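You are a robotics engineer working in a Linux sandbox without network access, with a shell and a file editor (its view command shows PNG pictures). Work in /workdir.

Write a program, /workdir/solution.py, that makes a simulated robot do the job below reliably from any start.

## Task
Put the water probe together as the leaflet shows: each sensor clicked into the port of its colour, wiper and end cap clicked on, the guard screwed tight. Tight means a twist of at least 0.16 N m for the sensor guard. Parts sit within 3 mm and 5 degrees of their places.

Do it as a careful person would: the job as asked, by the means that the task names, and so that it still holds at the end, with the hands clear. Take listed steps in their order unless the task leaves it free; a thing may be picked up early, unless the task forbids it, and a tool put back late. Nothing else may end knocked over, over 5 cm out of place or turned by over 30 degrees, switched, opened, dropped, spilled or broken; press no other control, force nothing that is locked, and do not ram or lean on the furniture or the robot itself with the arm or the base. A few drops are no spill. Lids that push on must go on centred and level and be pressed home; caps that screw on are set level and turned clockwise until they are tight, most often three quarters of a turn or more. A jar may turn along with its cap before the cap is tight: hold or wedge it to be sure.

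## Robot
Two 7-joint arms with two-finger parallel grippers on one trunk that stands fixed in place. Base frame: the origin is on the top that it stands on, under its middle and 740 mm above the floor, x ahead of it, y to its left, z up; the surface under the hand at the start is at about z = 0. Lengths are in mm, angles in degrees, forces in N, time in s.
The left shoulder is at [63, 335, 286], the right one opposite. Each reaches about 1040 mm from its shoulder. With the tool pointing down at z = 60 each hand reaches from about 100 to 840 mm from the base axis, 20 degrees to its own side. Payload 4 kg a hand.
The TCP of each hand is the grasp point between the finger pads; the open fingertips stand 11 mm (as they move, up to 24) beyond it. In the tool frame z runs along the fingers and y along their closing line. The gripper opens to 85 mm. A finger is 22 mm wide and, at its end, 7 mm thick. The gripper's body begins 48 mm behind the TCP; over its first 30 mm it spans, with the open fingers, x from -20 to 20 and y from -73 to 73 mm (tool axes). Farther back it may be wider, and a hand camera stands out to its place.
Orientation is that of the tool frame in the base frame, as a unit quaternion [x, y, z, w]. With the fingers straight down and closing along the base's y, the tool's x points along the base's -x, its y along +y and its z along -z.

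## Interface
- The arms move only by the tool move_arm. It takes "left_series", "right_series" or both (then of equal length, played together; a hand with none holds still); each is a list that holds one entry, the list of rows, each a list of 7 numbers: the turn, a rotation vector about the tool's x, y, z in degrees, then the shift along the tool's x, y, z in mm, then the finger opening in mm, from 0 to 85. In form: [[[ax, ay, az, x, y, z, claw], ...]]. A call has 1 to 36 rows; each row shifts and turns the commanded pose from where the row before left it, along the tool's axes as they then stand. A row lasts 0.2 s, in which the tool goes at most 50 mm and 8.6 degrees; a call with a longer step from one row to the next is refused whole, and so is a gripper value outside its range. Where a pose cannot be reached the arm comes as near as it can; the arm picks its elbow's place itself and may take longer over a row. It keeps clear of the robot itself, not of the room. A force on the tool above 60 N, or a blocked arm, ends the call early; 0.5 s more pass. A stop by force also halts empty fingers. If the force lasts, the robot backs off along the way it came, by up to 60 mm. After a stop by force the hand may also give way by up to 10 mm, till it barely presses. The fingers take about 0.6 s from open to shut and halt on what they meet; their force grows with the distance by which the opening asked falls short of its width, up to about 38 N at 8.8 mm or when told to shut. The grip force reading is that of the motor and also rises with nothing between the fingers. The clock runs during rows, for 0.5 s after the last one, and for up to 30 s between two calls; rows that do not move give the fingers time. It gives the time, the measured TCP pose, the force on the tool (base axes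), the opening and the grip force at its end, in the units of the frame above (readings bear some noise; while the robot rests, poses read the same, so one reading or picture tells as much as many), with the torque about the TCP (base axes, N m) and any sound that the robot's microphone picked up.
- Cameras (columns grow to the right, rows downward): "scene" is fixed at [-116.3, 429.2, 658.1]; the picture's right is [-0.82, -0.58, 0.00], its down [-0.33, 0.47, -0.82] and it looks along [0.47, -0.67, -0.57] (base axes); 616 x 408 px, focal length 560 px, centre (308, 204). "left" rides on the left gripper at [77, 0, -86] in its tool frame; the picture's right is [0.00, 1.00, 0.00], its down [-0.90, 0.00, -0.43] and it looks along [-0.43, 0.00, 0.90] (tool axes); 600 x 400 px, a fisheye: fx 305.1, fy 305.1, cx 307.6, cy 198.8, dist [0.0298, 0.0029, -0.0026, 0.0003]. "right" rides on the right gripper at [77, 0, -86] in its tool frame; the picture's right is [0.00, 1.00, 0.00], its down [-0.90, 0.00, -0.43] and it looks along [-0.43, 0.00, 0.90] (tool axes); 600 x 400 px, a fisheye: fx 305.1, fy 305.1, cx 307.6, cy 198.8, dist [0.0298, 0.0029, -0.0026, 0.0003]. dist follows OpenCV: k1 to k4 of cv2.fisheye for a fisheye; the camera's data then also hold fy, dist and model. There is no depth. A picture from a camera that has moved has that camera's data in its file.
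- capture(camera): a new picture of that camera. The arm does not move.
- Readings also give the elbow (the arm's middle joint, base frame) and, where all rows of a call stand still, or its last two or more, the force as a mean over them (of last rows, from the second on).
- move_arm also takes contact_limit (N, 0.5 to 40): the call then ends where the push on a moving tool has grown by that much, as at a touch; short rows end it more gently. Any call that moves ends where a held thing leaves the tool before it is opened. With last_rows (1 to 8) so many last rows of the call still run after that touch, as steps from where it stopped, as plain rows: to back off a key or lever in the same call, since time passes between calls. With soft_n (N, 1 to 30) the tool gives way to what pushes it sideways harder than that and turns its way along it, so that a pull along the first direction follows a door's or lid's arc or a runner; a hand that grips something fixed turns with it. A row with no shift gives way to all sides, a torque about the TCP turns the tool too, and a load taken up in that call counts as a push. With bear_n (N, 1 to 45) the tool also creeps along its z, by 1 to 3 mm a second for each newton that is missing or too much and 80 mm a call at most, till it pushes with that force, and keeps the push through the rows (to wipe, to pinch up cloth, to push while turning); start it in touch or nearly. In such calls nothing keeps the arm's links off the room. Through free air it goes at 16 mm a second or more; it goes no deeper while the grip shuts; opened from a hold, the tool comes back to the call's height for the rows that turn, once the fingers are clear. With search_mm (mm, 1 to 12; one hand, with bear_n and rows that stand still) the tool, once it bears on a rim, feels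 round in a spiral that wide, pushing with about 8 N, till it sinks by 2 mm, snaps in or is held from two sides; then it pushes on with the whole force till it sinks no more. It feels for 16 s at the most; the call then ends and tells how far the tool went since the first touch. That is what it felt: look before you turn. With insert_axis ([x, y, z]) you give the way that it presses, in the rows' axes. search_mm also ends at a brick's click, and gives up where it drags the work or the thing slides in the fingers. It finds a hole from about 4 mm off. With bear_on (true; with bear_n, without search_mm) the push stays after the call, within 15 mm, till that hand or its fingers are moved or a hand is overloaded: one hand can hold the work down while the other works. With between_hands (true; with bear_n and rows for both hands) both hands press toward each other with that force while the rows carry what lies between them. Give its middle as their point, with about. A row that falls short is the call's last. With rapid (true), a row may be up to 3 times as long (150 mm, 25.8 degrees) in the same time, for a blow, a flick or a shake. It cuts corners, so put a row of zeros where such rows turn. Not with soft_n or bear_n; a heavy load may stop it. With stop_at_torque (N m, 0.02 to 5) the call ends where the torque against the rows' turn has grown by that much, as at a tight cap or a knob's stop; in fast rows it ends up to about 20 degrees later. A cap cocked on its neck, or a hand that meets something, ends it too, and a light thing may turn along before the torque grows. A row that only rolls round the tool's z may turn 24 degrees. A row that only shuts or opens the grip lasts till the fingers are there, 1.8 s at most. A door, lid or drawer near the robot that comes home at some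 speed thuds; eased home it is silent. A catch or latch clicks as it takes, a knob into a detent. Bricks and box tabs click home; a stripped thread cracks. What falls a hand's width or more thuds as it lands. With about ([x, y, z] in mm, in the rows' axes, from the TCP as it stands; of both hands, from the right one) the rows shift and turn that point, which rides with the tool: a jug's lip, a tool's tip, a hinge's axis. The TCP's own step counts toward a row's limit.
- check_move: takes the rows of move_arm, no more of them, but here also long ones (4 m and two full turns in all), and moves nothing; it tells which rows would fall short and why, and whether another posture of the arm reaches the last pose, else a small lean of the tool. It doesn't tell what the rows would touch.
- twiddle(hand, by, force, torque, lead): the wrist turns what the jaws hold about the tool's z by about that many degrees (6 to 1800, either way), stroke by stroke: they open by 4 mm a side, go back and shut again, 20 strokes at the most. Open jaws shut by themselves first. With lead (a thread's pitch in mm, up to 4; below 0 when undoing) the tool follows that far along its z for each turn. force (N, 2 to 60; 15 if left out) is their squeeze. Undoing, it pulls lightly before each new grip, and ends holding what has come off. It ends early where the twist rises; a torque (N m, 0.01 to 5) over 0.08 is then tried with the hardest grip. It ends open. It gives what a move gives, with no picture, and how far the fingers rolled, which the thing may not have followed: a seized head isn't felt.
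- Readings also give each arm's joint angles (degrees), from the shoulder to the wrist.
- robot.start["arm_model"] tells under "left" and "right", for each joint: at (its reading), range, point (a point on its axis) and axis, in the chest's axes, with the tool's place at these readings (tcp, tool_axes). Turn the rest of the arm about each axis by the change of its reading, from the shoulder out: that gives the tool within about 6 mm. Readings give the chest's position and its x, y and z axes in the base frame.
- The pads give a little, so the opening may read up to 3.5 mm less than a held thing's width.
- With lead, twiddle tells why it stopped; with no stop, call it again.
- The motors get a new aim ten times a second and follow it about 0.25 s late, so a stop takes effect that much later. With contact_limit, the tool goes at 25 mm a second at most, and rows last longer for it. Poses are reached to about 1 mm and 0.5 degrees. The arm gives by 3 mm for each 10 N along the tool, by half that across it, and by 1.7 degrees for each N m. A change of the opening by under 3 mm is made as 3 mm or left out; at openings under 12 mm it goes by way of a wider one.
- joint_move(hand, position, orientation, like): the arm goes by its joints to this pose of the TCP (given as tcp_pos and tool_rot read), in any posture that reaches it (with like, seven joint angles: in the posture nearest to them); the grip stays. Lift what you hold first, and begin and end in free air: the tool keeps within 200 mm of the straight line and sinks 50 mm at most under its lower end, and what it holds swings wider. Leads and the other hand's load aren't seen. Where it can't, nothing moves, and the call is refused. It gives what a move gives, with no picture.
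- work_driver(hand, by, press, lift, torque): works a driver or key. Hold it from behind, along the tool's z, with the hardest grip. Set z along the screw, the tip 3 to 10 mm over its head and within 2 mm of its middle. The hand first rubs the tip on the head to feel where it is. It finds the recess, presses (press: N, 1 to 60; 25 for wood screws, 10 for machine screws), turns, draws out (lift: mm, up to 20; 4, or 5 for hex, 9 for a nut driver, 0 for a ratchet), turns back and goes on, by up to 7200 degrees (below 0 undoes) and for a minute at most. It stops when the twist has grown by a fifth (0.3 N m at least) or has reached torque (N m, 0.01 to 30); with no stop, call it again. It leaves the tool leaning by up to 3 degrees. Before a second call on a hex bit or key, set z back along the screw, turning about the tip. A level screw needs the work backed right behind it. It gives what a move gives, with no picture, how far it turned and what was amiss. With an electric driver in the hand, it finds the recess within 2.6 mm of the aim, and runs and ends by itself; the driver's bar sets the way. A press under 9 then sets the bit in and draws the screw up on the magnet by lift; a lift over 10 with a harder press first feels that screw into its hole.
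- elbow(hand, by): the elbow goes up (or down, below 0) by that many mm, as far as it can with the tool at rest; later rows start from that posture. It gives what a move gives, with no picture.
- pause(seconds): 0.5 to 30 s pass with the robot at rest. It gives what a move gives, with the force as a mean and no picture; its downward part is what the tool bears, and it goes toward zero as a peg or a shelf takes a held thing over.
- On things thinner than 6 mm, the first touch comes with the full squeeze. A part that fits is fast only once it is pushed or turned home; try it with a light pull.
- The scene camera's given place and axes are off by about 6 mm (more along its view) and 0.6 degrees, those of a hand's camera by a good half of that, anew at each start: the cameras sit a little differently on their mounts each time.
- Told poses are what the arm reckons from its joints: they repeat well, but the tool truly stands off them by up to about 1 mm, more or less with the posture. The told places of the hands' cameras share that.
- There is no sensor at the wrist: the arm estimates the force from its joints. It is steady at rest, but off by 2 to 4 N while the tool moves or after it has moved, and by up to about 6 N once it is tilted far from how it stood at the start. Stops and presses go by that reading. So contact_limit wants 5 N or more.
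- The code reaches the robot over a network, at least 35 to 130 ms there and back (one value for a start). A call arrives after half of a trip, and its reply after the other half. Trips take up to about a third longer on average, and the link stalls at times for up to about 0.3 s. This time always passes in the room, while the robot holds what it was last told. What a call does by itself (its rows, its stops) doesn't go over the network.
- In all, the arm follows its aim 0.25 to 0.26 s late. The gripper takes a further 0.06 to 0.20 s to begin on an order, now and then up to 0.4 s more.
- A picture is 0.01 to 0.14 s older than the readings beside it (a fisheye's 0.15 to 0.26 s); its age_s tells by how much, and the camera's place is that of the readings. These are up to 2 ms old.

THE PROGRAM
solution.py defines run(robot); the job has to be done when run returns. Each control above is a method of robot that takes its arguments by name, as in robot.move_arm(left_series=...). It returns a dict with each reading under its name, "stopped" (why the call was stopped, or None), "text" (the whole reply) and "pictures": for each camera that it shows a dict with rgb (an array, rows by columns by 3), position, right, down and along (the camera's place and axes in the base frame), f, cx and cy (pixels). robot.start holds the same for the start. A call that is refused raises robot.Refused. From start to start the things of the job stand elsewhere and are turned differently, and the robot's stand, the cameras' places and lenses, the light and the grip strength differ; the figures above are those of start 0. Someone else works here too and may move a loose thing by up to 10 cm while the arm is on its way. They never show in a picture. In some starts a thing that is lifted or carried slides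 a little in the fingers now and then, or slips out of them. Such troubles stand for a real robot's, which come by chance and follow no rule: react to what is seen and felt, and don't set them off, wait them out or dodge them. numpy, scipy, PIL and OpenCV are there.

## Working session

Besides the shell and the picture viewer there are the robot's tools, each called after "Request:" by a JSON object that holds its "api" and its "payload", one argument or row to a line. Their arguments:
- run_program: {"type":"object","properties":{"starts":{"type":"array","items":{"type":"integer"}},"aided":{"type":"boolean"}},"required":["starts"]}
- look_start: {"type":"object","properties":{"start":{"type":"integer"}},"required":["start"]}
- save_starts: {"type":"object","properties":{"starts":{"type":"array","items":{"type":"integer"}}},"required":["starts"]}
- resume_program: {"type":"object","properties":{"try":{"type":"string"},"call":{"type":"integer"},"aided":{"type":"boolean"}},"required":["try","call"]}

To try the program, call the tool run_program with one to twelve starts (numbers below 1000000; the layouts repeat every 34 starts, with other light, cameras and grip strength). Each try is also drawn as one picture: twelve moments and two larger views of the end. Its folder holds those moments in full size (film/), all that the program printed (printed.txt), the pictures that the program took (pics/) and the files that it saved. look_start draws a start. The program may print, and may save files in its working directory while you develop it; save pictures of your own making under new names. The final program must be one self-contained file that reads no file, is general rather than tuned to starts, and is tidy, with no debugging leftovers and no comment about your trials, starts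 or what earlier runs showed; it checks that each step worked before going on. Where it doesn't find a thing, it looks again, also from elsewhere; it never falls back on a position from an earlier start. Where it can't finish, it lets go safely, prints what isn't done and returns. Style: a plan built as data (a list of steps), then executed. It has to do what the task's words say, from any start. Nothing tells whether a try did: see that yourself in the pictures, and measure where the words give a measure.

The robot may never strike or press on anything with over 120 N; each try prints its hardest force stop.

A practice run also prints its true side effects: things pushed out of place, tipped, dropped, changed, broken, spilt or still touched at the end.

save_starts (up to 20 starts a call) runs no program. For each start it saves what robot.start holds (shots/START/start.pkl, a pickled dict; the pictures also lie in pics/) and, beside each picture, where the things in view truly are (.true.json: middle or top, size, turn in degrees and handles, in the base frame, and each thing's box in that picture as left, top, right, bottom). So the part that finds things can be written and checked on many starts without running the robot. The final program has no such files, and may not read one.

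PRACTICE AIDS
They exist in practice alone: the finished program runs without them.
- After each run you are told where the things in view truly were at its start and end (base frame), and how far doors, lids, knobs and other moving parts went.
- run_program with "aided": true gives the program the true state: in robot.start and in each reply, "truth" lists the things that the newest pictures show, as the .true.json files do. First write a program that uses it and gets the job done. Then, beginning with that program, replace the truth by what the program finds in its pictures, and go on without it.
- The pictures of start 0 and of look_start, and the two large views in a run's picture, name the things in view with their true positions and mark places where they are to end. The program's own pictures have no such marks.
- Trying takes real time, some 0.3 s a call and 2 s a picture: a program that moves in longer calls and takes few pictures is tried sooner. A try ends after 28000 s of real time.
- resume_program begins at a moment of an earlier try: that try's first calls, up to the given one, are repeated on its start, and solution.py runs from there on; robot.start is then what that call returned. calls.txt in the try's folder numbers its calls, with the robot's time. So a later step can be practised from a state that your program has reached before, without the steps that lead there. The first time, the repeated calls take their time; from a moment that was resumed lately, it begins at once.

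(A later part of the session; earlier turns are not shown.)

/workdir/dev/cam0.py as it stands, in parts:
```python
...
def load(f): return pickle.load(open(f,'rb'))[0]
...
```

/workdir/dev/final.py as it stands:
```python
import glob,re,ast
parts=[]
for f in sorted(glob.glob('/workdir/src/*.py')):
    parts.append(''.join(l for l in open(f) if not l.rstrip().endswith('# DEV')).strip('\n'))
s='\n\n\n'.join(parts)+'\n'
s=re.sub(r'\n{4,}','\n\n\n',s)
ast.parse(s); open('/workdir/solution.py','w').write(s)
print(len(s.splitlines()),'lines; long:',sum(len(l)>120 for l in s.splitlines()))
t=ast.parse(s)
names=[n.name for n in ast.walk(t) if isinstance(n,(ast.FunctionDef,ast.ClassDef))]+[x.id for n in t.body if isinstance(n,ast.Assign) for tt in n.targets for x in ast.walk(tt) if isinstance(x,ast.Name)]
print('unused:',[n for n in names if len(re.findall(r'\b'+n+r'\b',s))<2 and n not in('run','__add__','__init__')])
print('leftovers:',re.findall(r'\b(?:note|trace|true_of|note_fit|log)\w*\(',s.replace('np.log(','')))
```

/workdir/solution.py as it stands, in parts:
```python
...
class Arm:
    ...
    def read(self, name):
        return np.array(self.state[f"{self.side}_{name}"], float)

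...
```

```bash
cd /workdir && sed -n '/STEP click in the green/,/STEP click in the wiper/p' runs/049_start6/log.txt | grep '>>' | grep -v "fit.* probe" | cut -c1-200 | head -90
```

```text
>> STEP click in the green and the yellow sensor [cpu 71]
>> grip cost 26.98 [cpu 73]
>> fit81 rest green sensor s=0.56 c[211.5 224.5  44.1] tilt 0.1 head -84.1 foot moved [-0.6 -2.2  0.1] err [-0.5 -0.5  0.1] T0/-90 v[42, 43]
>> grip cost 39.92 [cpu 77]
>> grip right 50 25.8 lean 24.0 -0.41 [-4.  0. 14.] [cpu 77]
>> fit83 rest green sensor s=0.64 c[211.3 224.2  44. ] tilt 0.0 head -155.7 foot moved [-0.2 -0.3 -0. ] err [-0.7 -0.8 -0. ] T0/-90 v[45]
>> fit84 rest green sensor s=0.65 c[211.7 225.4  44.1] tilt 0.0 head -101.9 foot moved [0.4 1.1 0.1] err [-0.3  0.4  0.1] T0/-90 v[46]
>> SETBACK the right arm was stopped: stopped (right hand): the held thing left the tool; the commanded pose is now the measured one [cpu 78]
>> TRACE  [cpu 78]
>> STEP click in the green and the yellow sensor [cpu 78]
>> fit86 rest end cap s=0.55 c[399.9  10.4   9.1] tilt 0.1 head -13.9 foot moved [ 5.4 -0.2  0.1] err [ 1.9 -0.6 -4.9] T14/94 v[47, 50, 48, 49]
>> fit87 rest end cap s=0.66 c[398.   10.5  13.4] tilt 11.1 head -1.4 foot moved [-3.6  0.1  4.5] err [ 0.  -0.5 -0.6] T14/94 v[47, 50, 48, 49]
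>> fit88 rest guard s=0.12 c[303.7 136.9  56. ] tilt 0.1 head -83.2 foot moved [ -8.7 -12.2   0. ] err [ 97.7 190.9  19. ] T90/172 v[50, 49, 47, 48]
>> fit89 rest guard s=0.20 c[234.2 -39.6  43. ] tilt 84.4 head 78.6 foot moved [-5.5  3.7  1.2] err [28.2 14.4  6. ] T90/172 v[47, 50, 48, 49]
>> fit90 rest guard s=0.21 c[233.8 -39.6  43.5] tilt 82.0 head 77.7 foot moved [-1.1  0.2  0. ] err [27.8 14.4  6.5] T90/172 v[47, 50, 48, 49]
>> fit91 rest guard s=0.20 c[234.3 -39.5  44.7] tilt 94.6 head -99.9 foot moved [-0.2  3.3 -1.5] err [28.3 14.5  7.7] T90/172 v[47, 50, 48, 49]
>> fit92 rest guard s=0.21 c[233.8 -40.8  43.2] tilt 98.1 head -102.3 foot moved [ 1.4 -1.7 -0.2] err [27.8 13.2  6.2] T90/172 v[47, 50, 48, 49]
>> fit93 rest guard s=0.22 c[219.1 -54.1  35.4] tilt 92.1 head 104.3 foot moved [ 6.  -0.5  0.2] err [13.1 -0.1 -1.6] T90/172 v[47, 50, 48, 49]
>> fit94 rest guard s=0.20 c[219.9 -54.   37. ] tilt 90.1 head 103.9 foot moved [ 0.4  0.  -0. ] err [13.9 -0.   0. ] T90/172 v[47, 50, 48, 49]
>> fit95 rest guard s=0.11 c[209.3 -79.5  38.9] tilt 94.4 head -12.7 foot moved [-4.6  8.6  5.5] err [  3.3 -25.5   1.9] T90/172 v[47, 50, 48, 49]
>> fit96 rest guard s=0.11 c[205.9 -80.4  36.4] tilt 88.9 head -13.2 foot moved [-3.4 -0.5  0. ] err [ -0.1 -26.4  -0.6] T90/172 v[47, 50, 48, 49]
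>> fit97 rest guard s=0.16 c[236.4 -22.4  47.5] tilt 100.6 head -100.3 foot moved [-3.2 -0.7  3.4] err [30.4 31.6 10.5] T90/172 v[47, 50, 48, 49]
>> fit98 rest guard s=0.15 c[236.5 -21.8  45. ] tilt 100.0 head -100.9 foot moved [0.6 0.5 0.1] err [30.5 32.2  8. ] T90/172 v[47, 50, 48, 49]
>> fit99 rest guard s=0.23 c[229.3 -56.2  35.1] tilt 91.1 head -100.6 foot moved [-1.7  4.2 -1.1] err [23.3 -2.2 -1.9] T90/172 v[47, 50, 48, 49]
>> fit100 rest guard s=0.21 c[230.  -56.6  37. ] tilt 90.3 head -100.9 foot moved [ 0.9 -0.4  0.2] err [24.  -2.6 -0. ] T90/172 v[47, 50, 48, 49]
>> fit101 rest wiper s=0.16 c[271.7 163.5  50. ] tilt 0.1 head -0.2 foot moved [-0.   0.2 -0. ] err [-38.3   5.5  34. ] T84/109 v[50, 49, 47, 48]
>> fit102 rest wiper s=0.50 c[308.8 158.3  16.8] tilt 86.9 head -9.3 foot moved [-2.1  0.4  2.7] err [-1.2  0.3  0.8] T84/109 v[50, 49, 47, 48]
>> fit103 rest wiper s=0.48 c[308.9 158.1  15.8] tilt 84.4 head -9.0 foot moved [ 0.1 -0.4  0.1] err [-1.1  0.1 -0.2] T84/109 v[50, 49, 47, 48]
>> fit104 rest wiper s=0.22 c[223.5 108.3  25.8] tilt 78.2 head 127.3 foot moved [-0.6 -3.  -1. ] err [-86.5 -49.7   9.8] T84/109 v[47, 49, 50, 48]
>> fit105 rest wiper s=0.22 c[223.7 108.2  25.8] tilt 76.7 head 126.4 foot moved [-0.3 -0.5 -0.1] err [-86.3 -49.8   9.8] T84/109 v[47, 49, 50, 48]
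>> fit106 rest wiper s=0.17 c[223.7 168.1  29. ] tilt 84.6 head 74.1 foot moved [ 6.1  1.2 -0.8] err [-86.3  10.1  13. ] T84/109 v[50, 49, 47, 48]
>> fit107 rest wiper s=0.18 c[223.1 169.1  25.4] tilt 93.6 head 74.8 foot moved [-0.1  0.9 -0.1] err [-86.9  11.1   9.4] T84/109 v[50, 49, 47, 48]
>> fit108 rest wiper s=0.28 c[240.9  49.5  24.9] tilt 75.1 head -97.7 foot moved [ 0.5  0.9 -0.6] err [ -69.1 -108.5    8.9] T84/109 v[47, 50, 48, 49]
>> fit109 rest wiper s=0.28 c[240.9  49.3  24.1] tilt 75.6 head -97.9 foot moved [ 0.2 -0.2  0. ] err [ -69.1 -108.7    8.1] T84/109 v[47, 50, 48, 49]
>> fit110 rest yellow sensor s=0.53 c[209.6 134.8  43.5] tilt 0.0 head 177.9 foot moved [-3.5 -0.8  0. ] err [-2.4 -0.2 -0.5] T0/-90 v[47, 49, 50, 48]
>> fit111 rest green sensor s=0.39 c[235.9  69.5  42. ] tilt 0.1 head 165.5 foot moved [-0.7 -1.1 -0. ] err [ 0.9  9.5 28. ] T90/154 v[47, 49, 50, 48]
>> fit112 rest green sensor s=0.48 c[233.8  60.   16.1] tilt 91.1 head -117.1 foot moved [1.2 2.6 2.9] err [-1.2 -0.   2.1] T90/154 v[47, 50, 49, 48]
>> fit113 rest green sensor s=0.46 c[233.7  59.5  14. ] tilt 90.1 head -117.2 foot moved [-0.1 -0.5  0. ] err [-1.3 -0.5 -0. ] T90/154 v[47, 50, 49, 48]
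>> fit114 rest green sensor s=0.11 c[232.4 127.6  24.5] tilt 112.3 head -6.2 foot moved [-1.4 -2.8  0.2] err [-2.6 67.6 10.5] T90/154 v[47, 49, 50, 48]
>> fit115 rest green sensor s=0.10 c[232.4 127.2  24.1] tilt 112.8 head -5.8 foot moved [-0.1 -0.6 -0. ] err [-2.6 67.2 10.1] T90/154 v[47, 49, 50, 48]
>> fit116 rest green sensor s=0.38 c[227.   47.1  15.3] tilt 89.5 head 65.1 foot moved [ 3.4 -1.1  1.1] err [ -8.  -12.9   1.3] T90/154 v[47, 50, 48, 49]
>> fit117 rest green sensor s=0.38 c[226.8  46.7  13.9] tilt 90.0 head 65.0 foot moved [-0.3 -0.4  0. ] err [ -8.2 -13.3  -0.1] T90/154 v[47, 50, 48, 49]
>> fit118 rest green sensor s=0.05 c[184.2 144.2  20.8] tilt 113.7 head 155.3 foot moved [ 3.6 -1.   1. ] err [-50.8  84.2   6.8] T90/154 v[50, 49, 47, 48]
>> fit119 rest green sensor s=0.04 c[185.2 145.   20.1] tilt 119.7 head 155.7 foot moved [1.1 1.  0.3] err [-49.8  85.    6.1] T90/154 v[50, 49, 47, 48]
>> grip cost 28.21 [cpu 99]
>> fit120 rest green sensor s=0.50 c[234.5  59.6  14.6] tilt 90.8 head -115.8 foot moved [0.  0.4 1. ] err [-0.5 -0.4  0.6] T90/154 v[52, 53]
>> fit121 rest green sensor s=0.50 c[234.6  59.6  14. ] tilt 90.3 head -116.0 foot moved [ 0.3 -0.   0. ] err [-0.4 -0.4  0. ] T90/154 v[52, 53]
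>> grip cost inf [cpu 103]
>> grip cost inf [cpu 107]
>> grip cost inf [cpu 111]
>> grip cost inf [cpu 114]
>> grip cost inf [cpu 118]
>> grip cost inf [cpu 122]
>> grip cost inf [cpu 125]
>> push right [0.4 0.3 0.4] [ 0.3 -0.4 -0.8] [24.6 50.3  0. ] TRUE [235.0, 60.0, 14.0] tilt 90 yaw 154.0 [cpu 126]
>> pushed [256.6 104.5  14. ] TRUE [255.0, 77.0, 14.0] tilt 90 yaw 150.0 [cpu 126]
>> fit122 rest green sensor s=0.06 c[257.4 105.2  15.1] tilt 91.6 head -115.6 foot moved [0.6 0.8 1.9] err [ 2.4 28.2  1.1] T90/150 v[54, 55]
>> fit123 rest green sensor s=0.06 c[257.9 105.4  14. ] tilt 90.1 head -116.3 foot moved [ 0.9 -0.1  0. ] err [ 2.9 28.4 -0. ] T90/150 v[54, 55]
>> fit124 rest green sensor s=0.10 c[263.8  73.3  41.9] tilt 0.1 head -121.7 foot moved [-1.2  0.4 -0.1] err [ 8.8 -3.7 27.9] T90/150 v[55, 54]
>> fit125 rest green sensor s=0.52 c[253.8  76.6  13.9] tilt 89.4 head -120.6 foot moved [-0.2  1.  -0.4] err [-1.2 -0.4 -0.1] T90/150 v[55, 54]
>> fit126 rest green sensor s=0.52 c[253.8  76.6  13.9] tilt 89.9 head -120.8 foot moved [ 0.2 -0.1  0. ] err [-1.2 -0.4 -0.1] T90/150 v[55, 54]
>> fit127 rest green sensor s=0.14 c[303.2 154.8  12.3] tilt 87.6 head -17.1 foot moved [ 0.7 -0.9 -3. ] err [48.2 77.8 -1.7] T90/150 v[55, 54]
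>> fit128 rest green sensor s=0.16 c[303.6 155.2  13.8] tilt 90.0 head -17.7 foot moved [ 0.4  0.7 -0.2] err [48.6 78.2 -0.2] T90/150 v[55, 54]
>> fit129 rest green sensor s=0.24 c[242.2  67.4  25.7] tilt 91.7 head 59.1 foot moved [-5.6  8.4 -0.7] err [-12.8  -9.6  11.7] T90/150 v[55, 54]
>> fit130 rest green sensor s=0.46 c[246.6  64.3  14. ] tilt 90.2 head 59.1 foot moved [ 4.4 -3.1 -0. ] err [ -8.4 -12.7  -0. ] T90/150 v[55, 54]
>> fit131 rest green sensor s=0.09 c[246.9 165.5  18.7] tilt 72.2 head 177.4 foot moved [-2.8  0.  -3. ] err [-8.1 88.5  4.7] T90/150 v[55, 54]
>> fit132 rest green sensor s=0.10 c[246.9 165.3  21.1] tilt 73.2 head 177.8 foot moved [ 0.   0.  -0.1] err [-8.1 88.3  7.1] T90/150 v[55, 54]
>> fit133 rest green sensor s=0.53 c[254.2  76.8  14.4] tilt 90.0 head -121.3 foot moved [0.6 0.  0.5] err [-0.8 -0.2  0.4] T90/150 v[56, 57]
>> fit134 rest green sensor s=0.53 c[254.3  76.6  13.9] tilt 90.0 head -121.4 foot moved [ 0.2 -0.2  0. ] err [-0.7 -0.4 -0.1] T90/150 v[56, 57]
>> grip cost inf [cpu 134]
>> grip cost inf [cpu 137]
>> grip cost inf [cpu 142]
>> grip cost inf [cpu 145]
>> grip cost inf [cpu 149]
>> grip cost inf [cpu 153]
>> push left [-0.8  0.2 -0. ] [-0.4 -0.6 -0.7] [-20.5  12.5   0. ] TRUE [255.0, 77.0, 14.0] tilt 90 yaw 150.0 [cpu 154]
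>> pushed [244.   82.8  13.9] TRUE [252.0, 78.0, 14.0] tilt 90 yaw 150.0 [cpu 154]
>> fit135 rest green sensor s=0.52 c[251.6  77.5  14.5] tilt 89.6 head -120.1 foot moved [ 6.9 -5.   0.3] err [-0.4 -0.5  0.5] T90/150 v[58, 59]
>> fit136 rest green sensor s=0.51 c[251.5  77.4  14. ] tilt 90.1 head -120.1 foot moved [-0.  -0.1  0. ] err [-0.5 -0.6 -0. ] T90/150 v[58, 59]
>> grip cost inf [cpu 158]
>> grip cost inf [cpu 161]
>> grip cost inf [cpu 165]
>> grip cost inf [cpu 169]
>> grip cost inf [cpu 173]
>> grip cost inf [cpu 176]
>> grip cost inf [cpu 180]
>> push left [-0.4 -0.5 -0.4] [-0.  0. -1.] [ -9.  -15.6   0. ] TRUE [252.0, 78.0, 14.0] tilt 90 yaw 150.0 [cpu 180]
>> pushed [245.5  67.1  13.9] TRUE [246.0, 67.0, 14.0] tilt 90 yaw 150.0 [cpu 180]
>> fit137 rest green sensor s=0.51 c[245.7  65.9  13.7] tilt 90.2 head -120.4 foot moved [ 0.3 -1.2 -0.2] err [-0.3 -1.1 -0.3] T90/150 v[60, 61]
>> fit138 rest green sensor s=0.52 c[245.7  66.   13.9] tilt 90.2 head -120.6 foot moved [ 0.  0. -0.] err [-0.3 -1.  -0.1] T90/150 v[60, 61]
```

```bash
cd /workdir && python dev/final.py && cp solution.py dev/final_050.py && rm -rf src_v4 && cp -r src src_v4 && wc -l solution.py && grep -n -i -E "truth|DEV|note\(|open\(|pickle" solution.py | head; python -c "import ast;ast.parse(open('solution.py').read())"
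```

```text
2052 lines; long: 0
unused: []
leftovers: []
2052 solution.py
```

Request:
{"api": "run_program", "payload": {
  "starts": [79,80,81,82,83,84,85,86,87,88,89,90]
}}

```text
start 79: the program ran to its end; ended at 1185 s after 528 calls; force stops 0; side effects: none; picture: runs/050_start79/film.png
truly, at the start (base frame, mm): blue sensor middle [212.0, -20.0, 40.0], turned -90.0 degrees; red sensor middle [212.0, -110.0, 43.0], turned -90.0 degrees; yellow sensor middle [212.0, -65.0, 44.0], turned -90.0 degrees; green sensor middle [212.0, 25.0, 44.0], turned -90.0 degrees; wiper middle [261.0, -233.0, 16.0], turned -143.0 degrees; sensor guard middle [300.0, -385.0, 37.0], turned -130.0 degrees; end cap middle [363.0, -231.0, 17.0], turned -32.0 degrees; water probe leaflet middle [494.0, -170.0, 143.0], turned -90.0 degrees; probe body middle [272.0, -170.0, 46.0], turned -90.0 degrees; grey work board middle [287.0, -170.0, 11.0], turned -90.0 degrees
truly, at the end (base frame, mm): blue sensor middle [284.0, -159.0, 101.0], turned -141.0 degrees; red sensor middle [284.0, -184.0, 104.0], turned -76.0 degrees; green sensor middle [259.0, -183.0, 105.0], turned -90.0 degrees; wiper middle [272.0, -171.0, 113.0], turned -64.0 degrees; sensor guard middle [272.0, -171.0, 118.0], turned 42.0 degrees; end cap middle [272.0, -171.0, 168.0], turned -35.0 degrees
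Done: find the probe and its parts.
Setback, trying to click in the red and the blue sensor: the left arm was stopped: stopped (left hand): the held thing left the tool; the commanded pose is now the measured one.
Setback, trying to click in the red and the blue sensor: the left arm does not reach there.
Done: click in the red and the blue sensor.
Done: click in the green and the yellow sensor.
Done: click in the wiper.
Done: screw the guard tight.
Done: click on the end cap.
Done: take the hands clear.
The probe is put together.

start 80: the program ran to its end; ended at 883 s after 431 calls; force stops 0; side effects: none; picture: runs/050_start80/film.png
truly, at the start (base frame, mm): blue sensor middle [212.0, -20.0, 40.0], turned -90.0 degrees; red sensor middle [212.0, -110.0, 43.0], turned -90.0 degrees; yellow sensor middle [212.0, -65.0, 44.0], turned -90.0 degrees; green sensor middle [212.0, 25.0, 44.0], turned -90.0 degrees; wiper middle [244.0, 68.0, 12.0], turned 44.0 degrees; sensor guard middle [207.0, -334.0, 37.0], turned 180.0 degrees; end cap middle [359.0, -207.0, 17.0], turned 160.0 degrees; water probe leaflet middle [498.0, -189.0, 143.0], turned -90.0 degrees; probe body middle [272.0, -170.0, 46.0], turned -90.0 degrees; grey work board middle [287.0, -170.0, 11.0], turned -90.0 degrees
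truly, at the end (base frame, mm): blue sensor middle [287.0, -158.0, 101.0], turned -97.0 degrees; red sensor middle [285.0, -183.0, 104.0], turned -83.0 degrees; yellow sensor middle [263.0, -155.0, 105.0], turned -113.0 degrees; green sensor middle [260.0, -180.0, 105.0], turned -112.0 degrees; wiper middle [274.0, -169.0, 113.0], turned 63.0 degrees; sensor guard middle [274.0, -169.0, 118.0], turned -71.0 degrees; end cap middle [274.0, -169.0, 168.0], turned 166.0 degrees
Done: find the probe and its parts.
Done: click in the red and the blue sensor.
Done: click in the green and the yellow sensor.
Setback, trying to click in the wiper: the left arm was stopped: stopped (left hand): the held thing left the tool; the commanded pose is now the measured one.
Done: click in the wiper.
Done: screw the guard tight.
Done: click on the end cap.
Done: take the hands clear.
The probe is put together.

start 81: the program ran to its end; ended at 759 s after 386 calls; force stops 0; side effects: none; picture: runs/050_start81/film.png
truly, at the start (base frame, mm): blue sensor middle [212.0, 280.0, 40.0], turned -90.0 degrees; red sensor middle [212.0, 190.0, 43.0], turned -90.0 degrees; yellow sensor middle [212.0, 235.0, 44.0], turned -90.0 degrees; green sensor middle [212.0, 325.0, 44.0], turned -90.0 degrees; wiper middle [302.0, 333.0, 16.0], turned 165.0 degrees; sensor guard middle [279.0, 230.0, 37.0], turned -97.0 degrees; end cap middle [347.0, 73.0, 17.0], turned -79.0 degrees; water probe leaflet middle [498.0, 146.0, 143.0], turned -90.0 degrees; probe body middle [272.0, 130.0, 46.0], turned -90.0 degrees; grey work board middle [287.0, 130.0, 11.0], turned -90.0 degrees
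truly, at the end (base frame, mm): blue sensor middle [285.0, 143.0, 101.0], turned -106.0 degrees; red sensor middle [285.0, 118.0, 104.0], turned -106.0 degrees; yellow sensor middle [260.0, 143.0, 105.0], turned -120.0 degrees; green sensor middle [260.0, 118.0, 105.0], turned 105.0 degrees; wiper middle [272.0, 131.0, 113.0], turned 80.0 degrees; sensor guard middle [272.0, 131.0, 118.0], turned 158.0 degrees; end cap middle [272.0, 131.0, 168.0], turned -65.0 degrees
Done: find the probe and its parts.
Done: click in the red and the blue sensor.
Done: click in the green and the yellow sensor.
Done: click in the wiper.
Done: screw the guard tight.
Done: click on the end cap.
Done: take the hands clear.
The probe is put together.

start 82: the program ran to its end; ended at 846 s after 431 calls; force stops 0; side effects: none; picture: runs/050_start82/film.png
truly, at the start (base frame, mm): blue sensor middle [212.0, 180.0, 40.0], turned -90.0 degrees; red sensor middle [212.0, 90.0, 43.0], turned -90.0 degrees; yellow sensor middle [212.0, 135.0, 44.0], turned -90.0 degrees; green sensor middle [212.0, 225.0, 44.0], turned -90.0 degrees; wiper middle [298.0, 265.0, 13.0], turned 66.0 degrees; sensor guard middle [195.0, -148.0, 37.0], turned -180.0 degrees; end cap middle [360.0, 103.0, 17.0], turned 150.0 degrees; water probe leaflet middle [494.0, 30.0, 143.0], turned -90.0 degrees; probe body middle [272.0, 30.0, 46.0], turned -90.0 degrees; grey work board middle [287.0, 30.0, 11.0], turned -90.0 degrees
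truly, at the end (base frame, mm): blue sensor middle [285.0, 42.0, 101.0], turned -88.0 degrees; red sensor middle [285.0, 17.0, 104.0], turned -105.0 degrees; yellow sensor middle [260.0, 42.0, 105.0], turned -44.0 degrees; green sensor middle [260.0, 17.0, 105.0], turned -156.0 degrees; wiper middle [272.0, 30.0, 113.0], turned 56.0 degrees; sensor guard middle [272.0, 30.0, 118.0], turned 131.0 degrees; end cap middle [272.0, 30.0, 168.0], turned 77.0 degrees
Done: find the probe and its parts.
Done: click in the red and the blue sensor.
Setback, trying to click in the green and the yellow sensor: the right arm was stopped: stopped (right hand): the held thing left the tool; the commanded pose is now the measured one.
Done: click in the green and the yellow sensor.
Done: click in the wiper.
Done: screw the guard tight.
Done: click on the end cap.
Done: take the hands clear.
The probe is put together.

start 83: the program ran to its end; ended at 856 s after 424 calls; force stops 0; side effects: none; picture: runs/050_start83/film.png
truly, at the start (base frame, mm): blue sensor middle [212.0, -20.0, 40.0], turned -90.0 degrees; red sensor middle [212.0, -110.0, 43.0], turned -90.0 degrees; yellow sensor middle [212.0, -65.0, 44.0], turned -90.0 degrees; green sensor middle [212.0, 25.0, 44.0], turned -90.0 degrees; wiper middle [187.0, -225.0, 12.0], turned 177.0 degrees; sensor guard middle [318.0, -400.0, 37.0], turned -90.0 degrees; end cap middle [353.0, -293.0, 17.0], turned 142.0 degrees; water probe leaflet middle [493.0, -196.0, 143.0], turned -92.0 degrees; probe body middle [272.0, -170.0, 46.0], turned -90.0 degrees; grey work board middle [287.0, -170.0, 11.0], turned -90.0 degrees
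truly, at the end (base frame, mm): blue sensor middle [284.0, -158.0, 101.0], turned -91.0 degrees; red sensor middle [284.0, -183.0, 104.0], turned -78.0 degrees; yellow sensor middle [259.0, -157.0, 105.0], turned -107.0 degrees; green sensor middle [259.0, -182.0, 105.0], turned -106.0 degrees; wiper middle [271.0, -170.0, 113.0], turned 114.0 degrees; sensor guard middle [271.0, -170.0, 118.0], turned 132.0 degrees; end cap middle [271.0, -170.0, 168.0], turned -146.0 degrees
Done: find the probe and its parts.
Done: click in the red and the blue sensor.
Done: click in the green and the yellow sensor.
Done: click in the wiper.
Done: screw the guard tight.
Setback, trying to click on the end cap: the right arm was stopped: stopped (right hand): the held thing left the tool; the commanded pose is now the measured one.
Done: click on the end cap.
Done: take the hands clear.
The probe is put together.

start 84: the program ran to its end; ended at 785 s after 390 calls; force stops 0; side effects: none; picture: runs/050_start84/film.png
truly, at the start (base frame, mm): blue sensor middle [212.0, 280.0, 40.0], turned -90.0 degrees; red sensor middle [212.0, 190.0, 43.0], turned -90.0 degrees; yellow sensor middle [212.0, 235.0, 44.0], turned -90.0 degrees; green sensor middle [212.0, 325.0, 44.0], turned -90.0 degrees; wiper middle [297.0, 75.0, 16.0], turned -121.0 degrees; sensor guard middle [184.0, -71.0, 37.0], turned 180.0 degrees; end cap middle [348.0, 224.0, 17.0], turned 110.0 degrees; water probe leaflet middle [496.0, 196.0, 143.0], turned -93.0 degrees; probe body middle [272.0, 130.0, 46.0], turned -90.0 degrees; grey work board middle [287.0, 130.0, 11.0], turned -90.0 degrees
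truly, at the end (base frame, mm): blue sensor middle [284.0, 143.0, 101.0], turned -105.0 degrees; red sensor middle [285.0, 118.0, 104.0], turned -105.0 degrees; yellow sensor middle [259.0, 143.0, 105.0], turned 135.0 degrees; green sensor middle [260.0, 118.0, 105.0], turned 104.0 degrees; wiper middle [272.0, 130.0, 113.0], turned -62.0 degrees; sensor guard middle [272.0, 130.0, 118.0], turned -112.0 degrees; end cap middle [272.0, 130.0, 168.0], turned 125.0 degrees
Done: find the probe and its parts.
Done: click in the red and the blue sensor.
Done: click in the green and the yellow sensor.
Done: click in the wiper.
Done: screw the guard tight.
Done: click on the end cap.
Done: take the hands clear.
The probe is put together.

start 85: the program ran to its end; ended at 746 s after 366 calls; force stops 0; side effects: none; picture: runs/050_start85/film.png
truly, at the start (base frame, mm): blue sensor middle [212.0, 380.0, 40.0], turned -90.0 degrees; red sensor middle [212.0, 290.0, 43.0], turned -90.0 degrees; yellow sensor middle [212.0, 335.0, 44.0], turned -90.0 degrees; green sensor middle [212.0, 425.0, 44.0], turned -90.0 degrees; wiper middle [295.0, 390.0, 16.0], turned 127.0 degrees; sensor guard middle [206.0, 48.0, 37.0], turned 180.0 degrees; end cap middle [323.0, 61.0, 17.0], turned 46.0 degrees; water probe leaflet middle [486.0, 222.0, 143.0], turned -87.0 degrees; probe body middle [272.0, 230.0, 46.0], turned -90.0 degrees; grey work board middle [287.0, 230.0, 11.0], turned -90.0 degrees
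truly, at the end (base frame, mm): blue sensor middle [285.0, 242.0, 101.0], turned -19.0 degrees; red sensor middle [284.0, 217.0, 104.0], turned -93.0 degrees; yellow sensor middle [261.0, 244.0, 105.0], turned -139.0 degrees; green sensor middle [259.0, 219.0, 105.0], turned 131.0 degrees; wiper middle [272.0, 231.0, 113.0], turned 46.0 degrees; sensor guard middle [272.0, 231.0, 118.0], turned -140.0 degrees; end cap middle [272.0, 231.0, 168.0], turned 25.0 degrees
Done: find the probe and its parts.
Done: click in the red and the blue sensor.
Done: click in the green and the yellow sensor.
Done: click in the wiper.
Done: screw the guard tight.
Done: click on the end cap.
Done: take the hands clear.
The probe is put together.

start 86: the program ran to its end; ended at 1042 s after 500 calls; force stops 0; side effects: none; picture: runs/050_start86/film.png
truly, at the start (base frame, mm): blue sensor middle [212.0, 380.0, 40.0], turned -90.0 degrees; red sensor middle [212.0, 290.0, 43.0], turned -90.0 degrees; yellow sensor middle [212.0, 335.0, 44.0], turned -90.0 degrees; green sensor middle [212.0, 425.0, 44.0], turned -90.0 degrees; wiper middle [296.0, 410.0, 16.0], turned 83.0 degrees; sensor guard middle [307.0, 309.0, 37.0], turned -162.0 degrees; end cap middle [368.0, 93.0, 17.0], turned 172.0 degrees; water probe leaflet middle [494.0, 230.0, 143.0], turned -90.0 degrees; probe body middle [272.0, 230.0, 46.0], turned -90.0 degrees; grey work board middle [287.0, 230.0, 11.0], turned -90.0 degrees
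truly, at the end (base frame, mm): blue sensor middle [286.0, 243.0, 101.0], turned -22.0 degrees; red sensor middle [283.0, 218.0, 104.0], turned -113.0 degrees; yellow sensor middle [261.0, 246.0, 105.0], turned -142.0 degrees; green sensor middle [258.0, 221.0, 105.0], turned -127.0 degrees; wiper middle [272.0, 232.0, 113.0], turned 91.0 degrees; sensor guard middle [272.0, 232.0, 118.0], turned 14.0 degrees; end cap middle [272.0, 232.0, 168.0], turned -167.0 degrees
Done: find the probe and its parts.
Done: click in the red and the blue sensor.
Done: click in the green and the yellow sensor.
Setback, trying to click in the wiper: the left arm was stopped: stopped (left hand): the held thing left the tool; the commanded pose is now the measured one.
Done: click in the wiper.
Done: screw the guard tight.
Done: click on the end cap.
Done: take the hands clear.
The probe is put together.

start 87: the program ran to its end; ended at 772 s after 391 calls; force stops 0; side effects: none; picture: runs/050_start87/film.png
truly, at the start (base frame, mm): blue sensor middle [212.0, 180.0, 40.0], turned -90.0 degrees; red sensor middle [212.0, 90.0, 43.0], turned -90.0 degrees; yellow sensor middle [212.0, 135.0, 44.0], turned -90.0 degrees; green sensor middle [212.0, 225.0, 44.0], turned -90.0 degrees; wiper middle [284.0, 89.0, 16.0], turned 133.0 degrees; sensor guard middle [205.0, -145.0, 37.0], turned 173.0 degrees; end cap middle [349.0, 67.0, 17.0], turned -92.0 degrees; water probe leaflet middle [488.0, 14.0, 143.0], turned -91.0 degrees; probe body middle [272.0, 30.0, 46.0], turned -90.0 degrees; grey work board middle [287.0, 30.0, 11.0], turned -90.0 degrees
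truly, at the end (base frame, mm): blue sensor middle [286.0, 43.0, 101.0], turned -94.0 degrees; red sensor middle [284.0, 18.0, 104.0], turned -109.0 degrees; yellow sensor middle [261.0, 44.0, 105.0], turned -94.0 degrees; green sensor middle [259.0, 19.0, 105.0], turned -166.0 degrees; wiper middle [272.0, 31.0, 113.0], turned 37.0 degrees; sensor guard middle [272.0, 31.0, 118.0], turned 62.0 degrees; end cap middle [272.0, 31.0, 168.0], turned -82.0 degrees
Done: find the probe and its parts.
Done: click in the red and the blue sensor.
Done: click in the green and the yellow sensor.
Done: click in the wiper.
Done: screw the guard tight.
Done: click on the end cap.
Done: take the hands clear.
The probe is put together.

start 88: the program ran to its end; ended at 758 s after 379 calls; force stops 0; side effects: none; picture: runs/050_start88/film.png
truly, at the start (base frame, mm): blue sensor middle [212.0, 380.0, 40.0], turned -90.0 degrees; red sensor middle [212.0, 290.0, 43.0], turned -90.0 degrees; yellow sensor middle [212.0, 335.0, 44.0], turned -90.0 degrees; green sensor middle [212.0, 425.0, 44.0], turned -90.0 degrees; wiper middle [258.0, 514.0, 8.0], turned -112.0 degrees; sensor guard middle [308.0, 332.0, 37.0], turned 151.0 degrees; end cap middle [330.0, 86.0, 17.0], turned 77.0 degrees; water probe leaflet middle [492.0, 235.0, 143.0], turned -93.0 degrees; probe body middle [272.0, 230.0, 46.0], turned -90.0 degrees; grey work board middle [287.0, 230.0, 11.0], turned -90.0 degrees
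truly, at the end (base frame, mm): red sensor middle [284.0, 217.0, 104.0], turned -96.0 degrees; yellow sensor middle [262.0, 245.0, 105.0], turned -142.0 degrees; green sensor middle [259.0, 220.0, 105.0], turned 127.0 degrees; wiper middle [273.0, 231.0, 113.0], turned -173.0 degrees; sensor guard middle [273.0, 231.0, 118.0], turned 60.0 degrees; end cap middle [273.0, 231.0, 168.0], turned 82.0 degrees
Done: find the probe and its parts.
Done: click in the red and the blue sensor.
Done: click in the green and the yellow sensor.
Done: click in the wiper.
Done: screw the guard tight.
Done: click on the end cap.
Done: take the hands clear.
The probe is put together.

start 89: the program ran to its end; ended at 749 s after 378 calls; force stops 0; side effects: none; picture: runs/050_start89/film.png
truly, at the start (base frame, mm): blue sensor middle [212.0, 380.0, 40.0], turned -90.0 degrees; red sensor middle [212.0, 290.0, 43.0], turned -90.0 degrees; yellow sensor middle [212.0, 335.0, 44.0], turned -90.0 degrees; green sensor middle [212.0, 425.0, 44.0], turned -90.0 degrees; wiper middle [273.0, 466.0, 12.0], turned 74.0 degrees; sensor guard middle [294.0, 120.0, 37.0], turned -149.0 degrees; end cap middle [354.0, 265.0, 17.0], turned 39.0 degrees; water probe leaflet middle [494.0, 243.0, 143.0], turned -92.0 degrees; probe body middle [272.0, 230.0, 46.0], turned -90.0 degrees; grey work board middle [287.0, 230.0, 11.0], turned -90.0 degrees
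truly, at the end (base frame, mm): red sensor middle [283.0, 217.0, 104.0], turned -94.0 degrees; yellow sensor middle [260.0, 244.0, 105.0], turned -154.0 degrees; green sensor middle [258.0, 219.0, 105.0], turned 162.0 degrees; wiper middle [272.0, 230.0, 113.0], turned 82.0 degrees; sensor guard middle [272.0, 230.0, 118.0], turned 61.0 degrees; end cap middle [272.0, 230.0, 168.0], turned 34.0 degrees
Done: find the probe and its parts.
Done: click in the red and the blue sensor.
Done: click in the green and the yellow sensor.
Done: click in the wiper.
Done: screw the guard tight.
Done: click on the end cap.
Done: take the hands clear.
The probe is put together.

start 90: the program ran to its end; ended at 868 s after 429 calls; force stops 0; side effects: none; picture: runs/050_start90/film.png
truly, at the start (base frame, mm): blue sensor middle [212.0, 380.0, 40.0], turned -90.0 degrees; red sensor middle [212.0, 290.0, 43.0], turned -90.0 degrees; yellow sensor middle [212.0, 335.0, 44.0], turned -90.0 degrees; green sensor middle [212.0, 425.0, 44.0], turned -90.0 degrees; wiper middle [302.0, 435.0, 16.0], turned 6.0 degrees; sensor guard middle [302.0, 318.0, 37.0], turned 177.0 degrees; end cap middle [346.0, 66.0, 17.0], turned -36.0 degrees; water probe leaflet middle [483.0, 261.0, 143.0], turned -88.0 degrees; probe body middle [272.0, 230.0, 46.0], turned -90.0 degrees; grey work board middle [287.0, 230.0, 11.0], turned -90.0 degrees
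truly, at the end (base frame, mm): red sensor middle [285.0, 218.0, 104.0], turned -87.0 degrees; yellow sensor middle [260.0, 243.0, 105.0], turned -146.0 degrees; green sensor middle [260.0, 218.0, 105.0], turned 136.0 degrees; wiper middle [272.0, 230.0, 113.0], turned -48.0 degrees; sensor guard middle [272.0, 230.0, 118.0], turned 45.0 degrees; end cap middle [272.0, 230.0, 168.0], turned -6.0 degrees
Done: find the probe and its parts.
Done: click in the red and the blue sensor.
Done: click in the green and the yellow sensor.
Setback, trying to click in the wiper: the left arm was stopped: stopped (left hand): the held thing left the tool; the commanded pose is now the measured one.
Done: click in the wiper.
Done: screw the guard tight.
Done: click on the end cap.
Done: take the hands clear.
The probe is put together.
```

```bash
cd /workdir; cmp solution.py dev/final_050.py && echo same; ls runs/050_start88 runs/050_start88/film; ls runs/050_start88/pics | tail -14; for s in 79 80 81 82 83 84 85 86 87 88 89 90; do echo $s $(grep -c "held thing left" runs/050_start$s/printed.txt) $(grep -c Setback runs/050_start$s/printed.txt); done; tail -30 runs/050_start88/calls.txt | cut -c1-200
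```

```text
same
runs/050_start88:
calls.txt
film
film.png
pics
printed.txt
solution.py

runs/050_start88/film:
00_0s.png
01_19s.png
02_55s.png
03_81s.png
04_137s.png
05_172s.png
06_243s.png
07_307s.png
08_381s.png
09_474s.png
10_675s.png
11_758s.png
382_left.json
382_left.png
387_left.json
387_left.png
396_right.json
396_right.png
400_right.json
400_right.png
402_right.json
402_right.png
408_right.json
408_right.png
410_right.json
410_right.png
79 1 2
80 1 1
81 0 0
82 1 1
83 1 1
84 0 0
85 0 0
86 1 1
87 0 0
88 0 0
89 0 0
90 1 1
348 717.1 s capture
349 718.1 s move_arm
350 720.2 s joint_move
351 722.2 s joint_move
352 722.2 s capture
353 724.2 s move_arm
354 724.2 s capture
355 725.8 s move_arm
356 727.2 s move_arm
357 728.5 s move_arm
358 730.4 s joint_move
359 732.0 s joint_move
360 732.1 s capture
361 733.1 s move_arm
362 733.1 s capture
363 734.2 s move_arm
364 735.0 s move_arm
365 735.7 s move_arm
366 737.7 s move_arm
367 739.1 s move_arm
368 740.6 s move_arm
369 742.4 s move_arm
370 743.2 s joint_move
371 744.8 s move_arm
372 746.7 s move_arm
373 748.9 s move_arm
374 751.0 s move_arm
375 752.6 s move_arm
376 755.7 s joint_move
377 757.6 s joint_move
```

View /workdir/runs/050_start88/film.png

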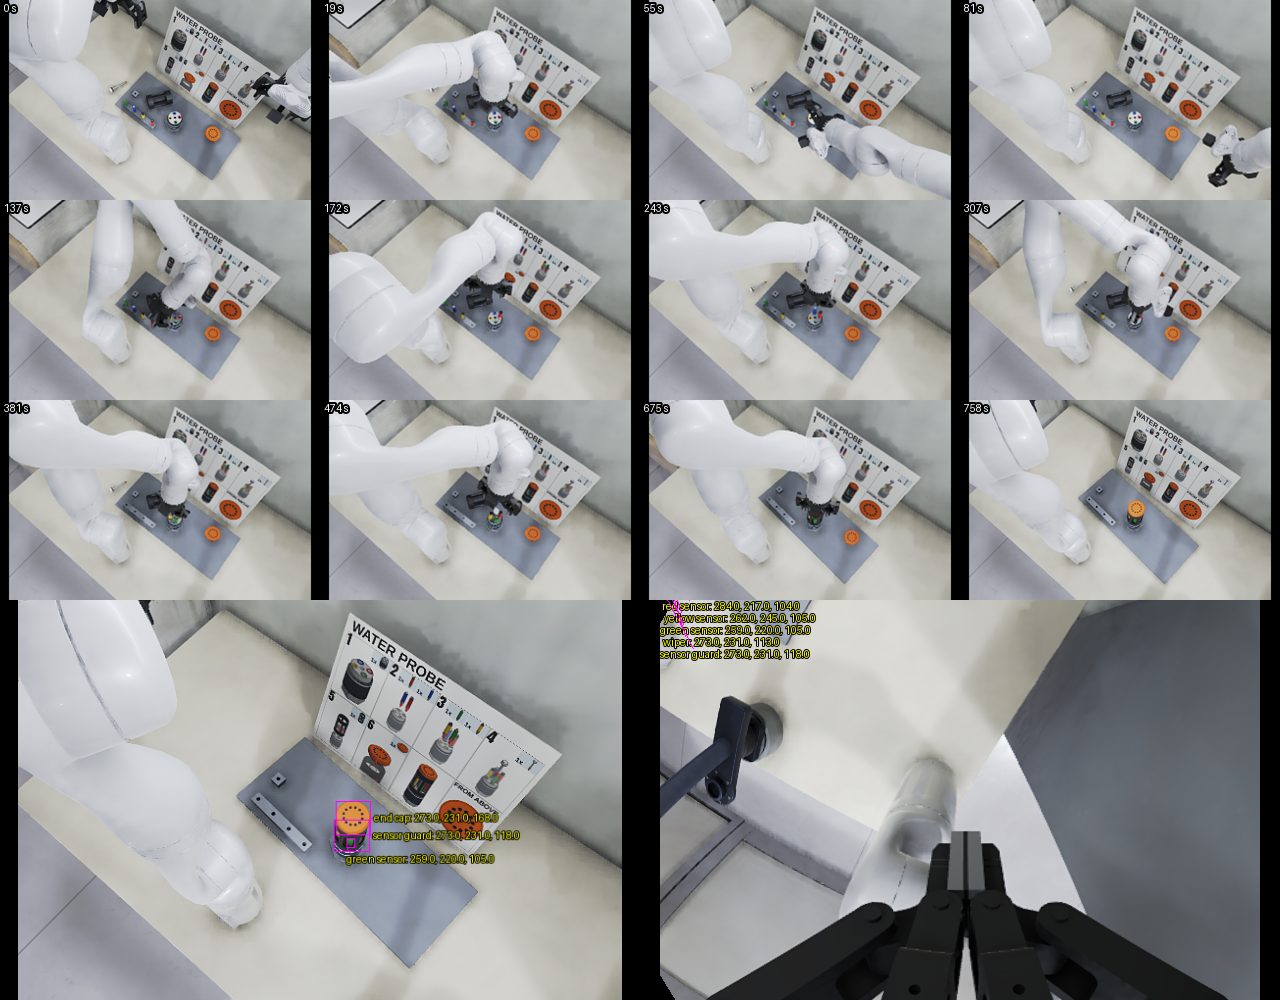

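```bash
cd /workdir && cat > dev/mont50.py <<'E'
import glob, json, numpy as np, cv2
rows=[]
for s,y in ((79,-171),(88,231),(89,230),(90,230)):
    fs=sorted(glob.glob(f'runs/050_start{s}/pics/*.png'),key=lambda f:int(f.split('/')[-1].split('_')[0]))
    tiles=[]
    for f in fs:
        if 'scene' in f: continue
        j=json.load(open(f[:-4]+'.json')); j=j.get('camera',j) if isinstance(j.get('camera'),dict) else j
        p=np.array([272,y,112.])-j['position']; v=np.array([p@j['right'],p@j['down'],p@j['along']])
        th=np.arctan2(np.hypot(*v[:2]),v[2]); d=np.linalg.norm(p)
        if th<0.2 and 170<d<270:
            u=np.array([j['cx'],j['cy']])+j['f']*th*v[:2]/np.hypot(*v[:2])
            im=cv2.imread(f); c=cv2.getRectSubPix(im,(170,170),tuple(u)); c=cv2.resize(c,(300,300),interpolation=cv2.INTER_CUBIC)
            cv2.putText(c,f"{s}:{f.split('/')[-1][:3]}",(3,14),0,.5,(0,255,255)); tiles.append(c)
    rows.append(np.hstack(tiles[-5:]))
cv2.imwrite('/tmp/m50.png',np.vstack(rows))
E
cat runs/050_start88/pics/410_right.json | head -c 600; python dev/mont50.py
```

```text
{"position": [255.3, 304.8, 290.6], "right": [0.9776, 0.2107, 0.0003], "down": [0.1903, -0.8836, 0.4278], "along": [0.0905, -0.4181, -0.9039], "f": 305.1, "cx": 307.6, "cy": 198.8, "fy": 305.1, "dist": [0.0298, 0.0029, -0.0026, 0.0003], "model": "fisheye", "age_s": 0.213}
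```

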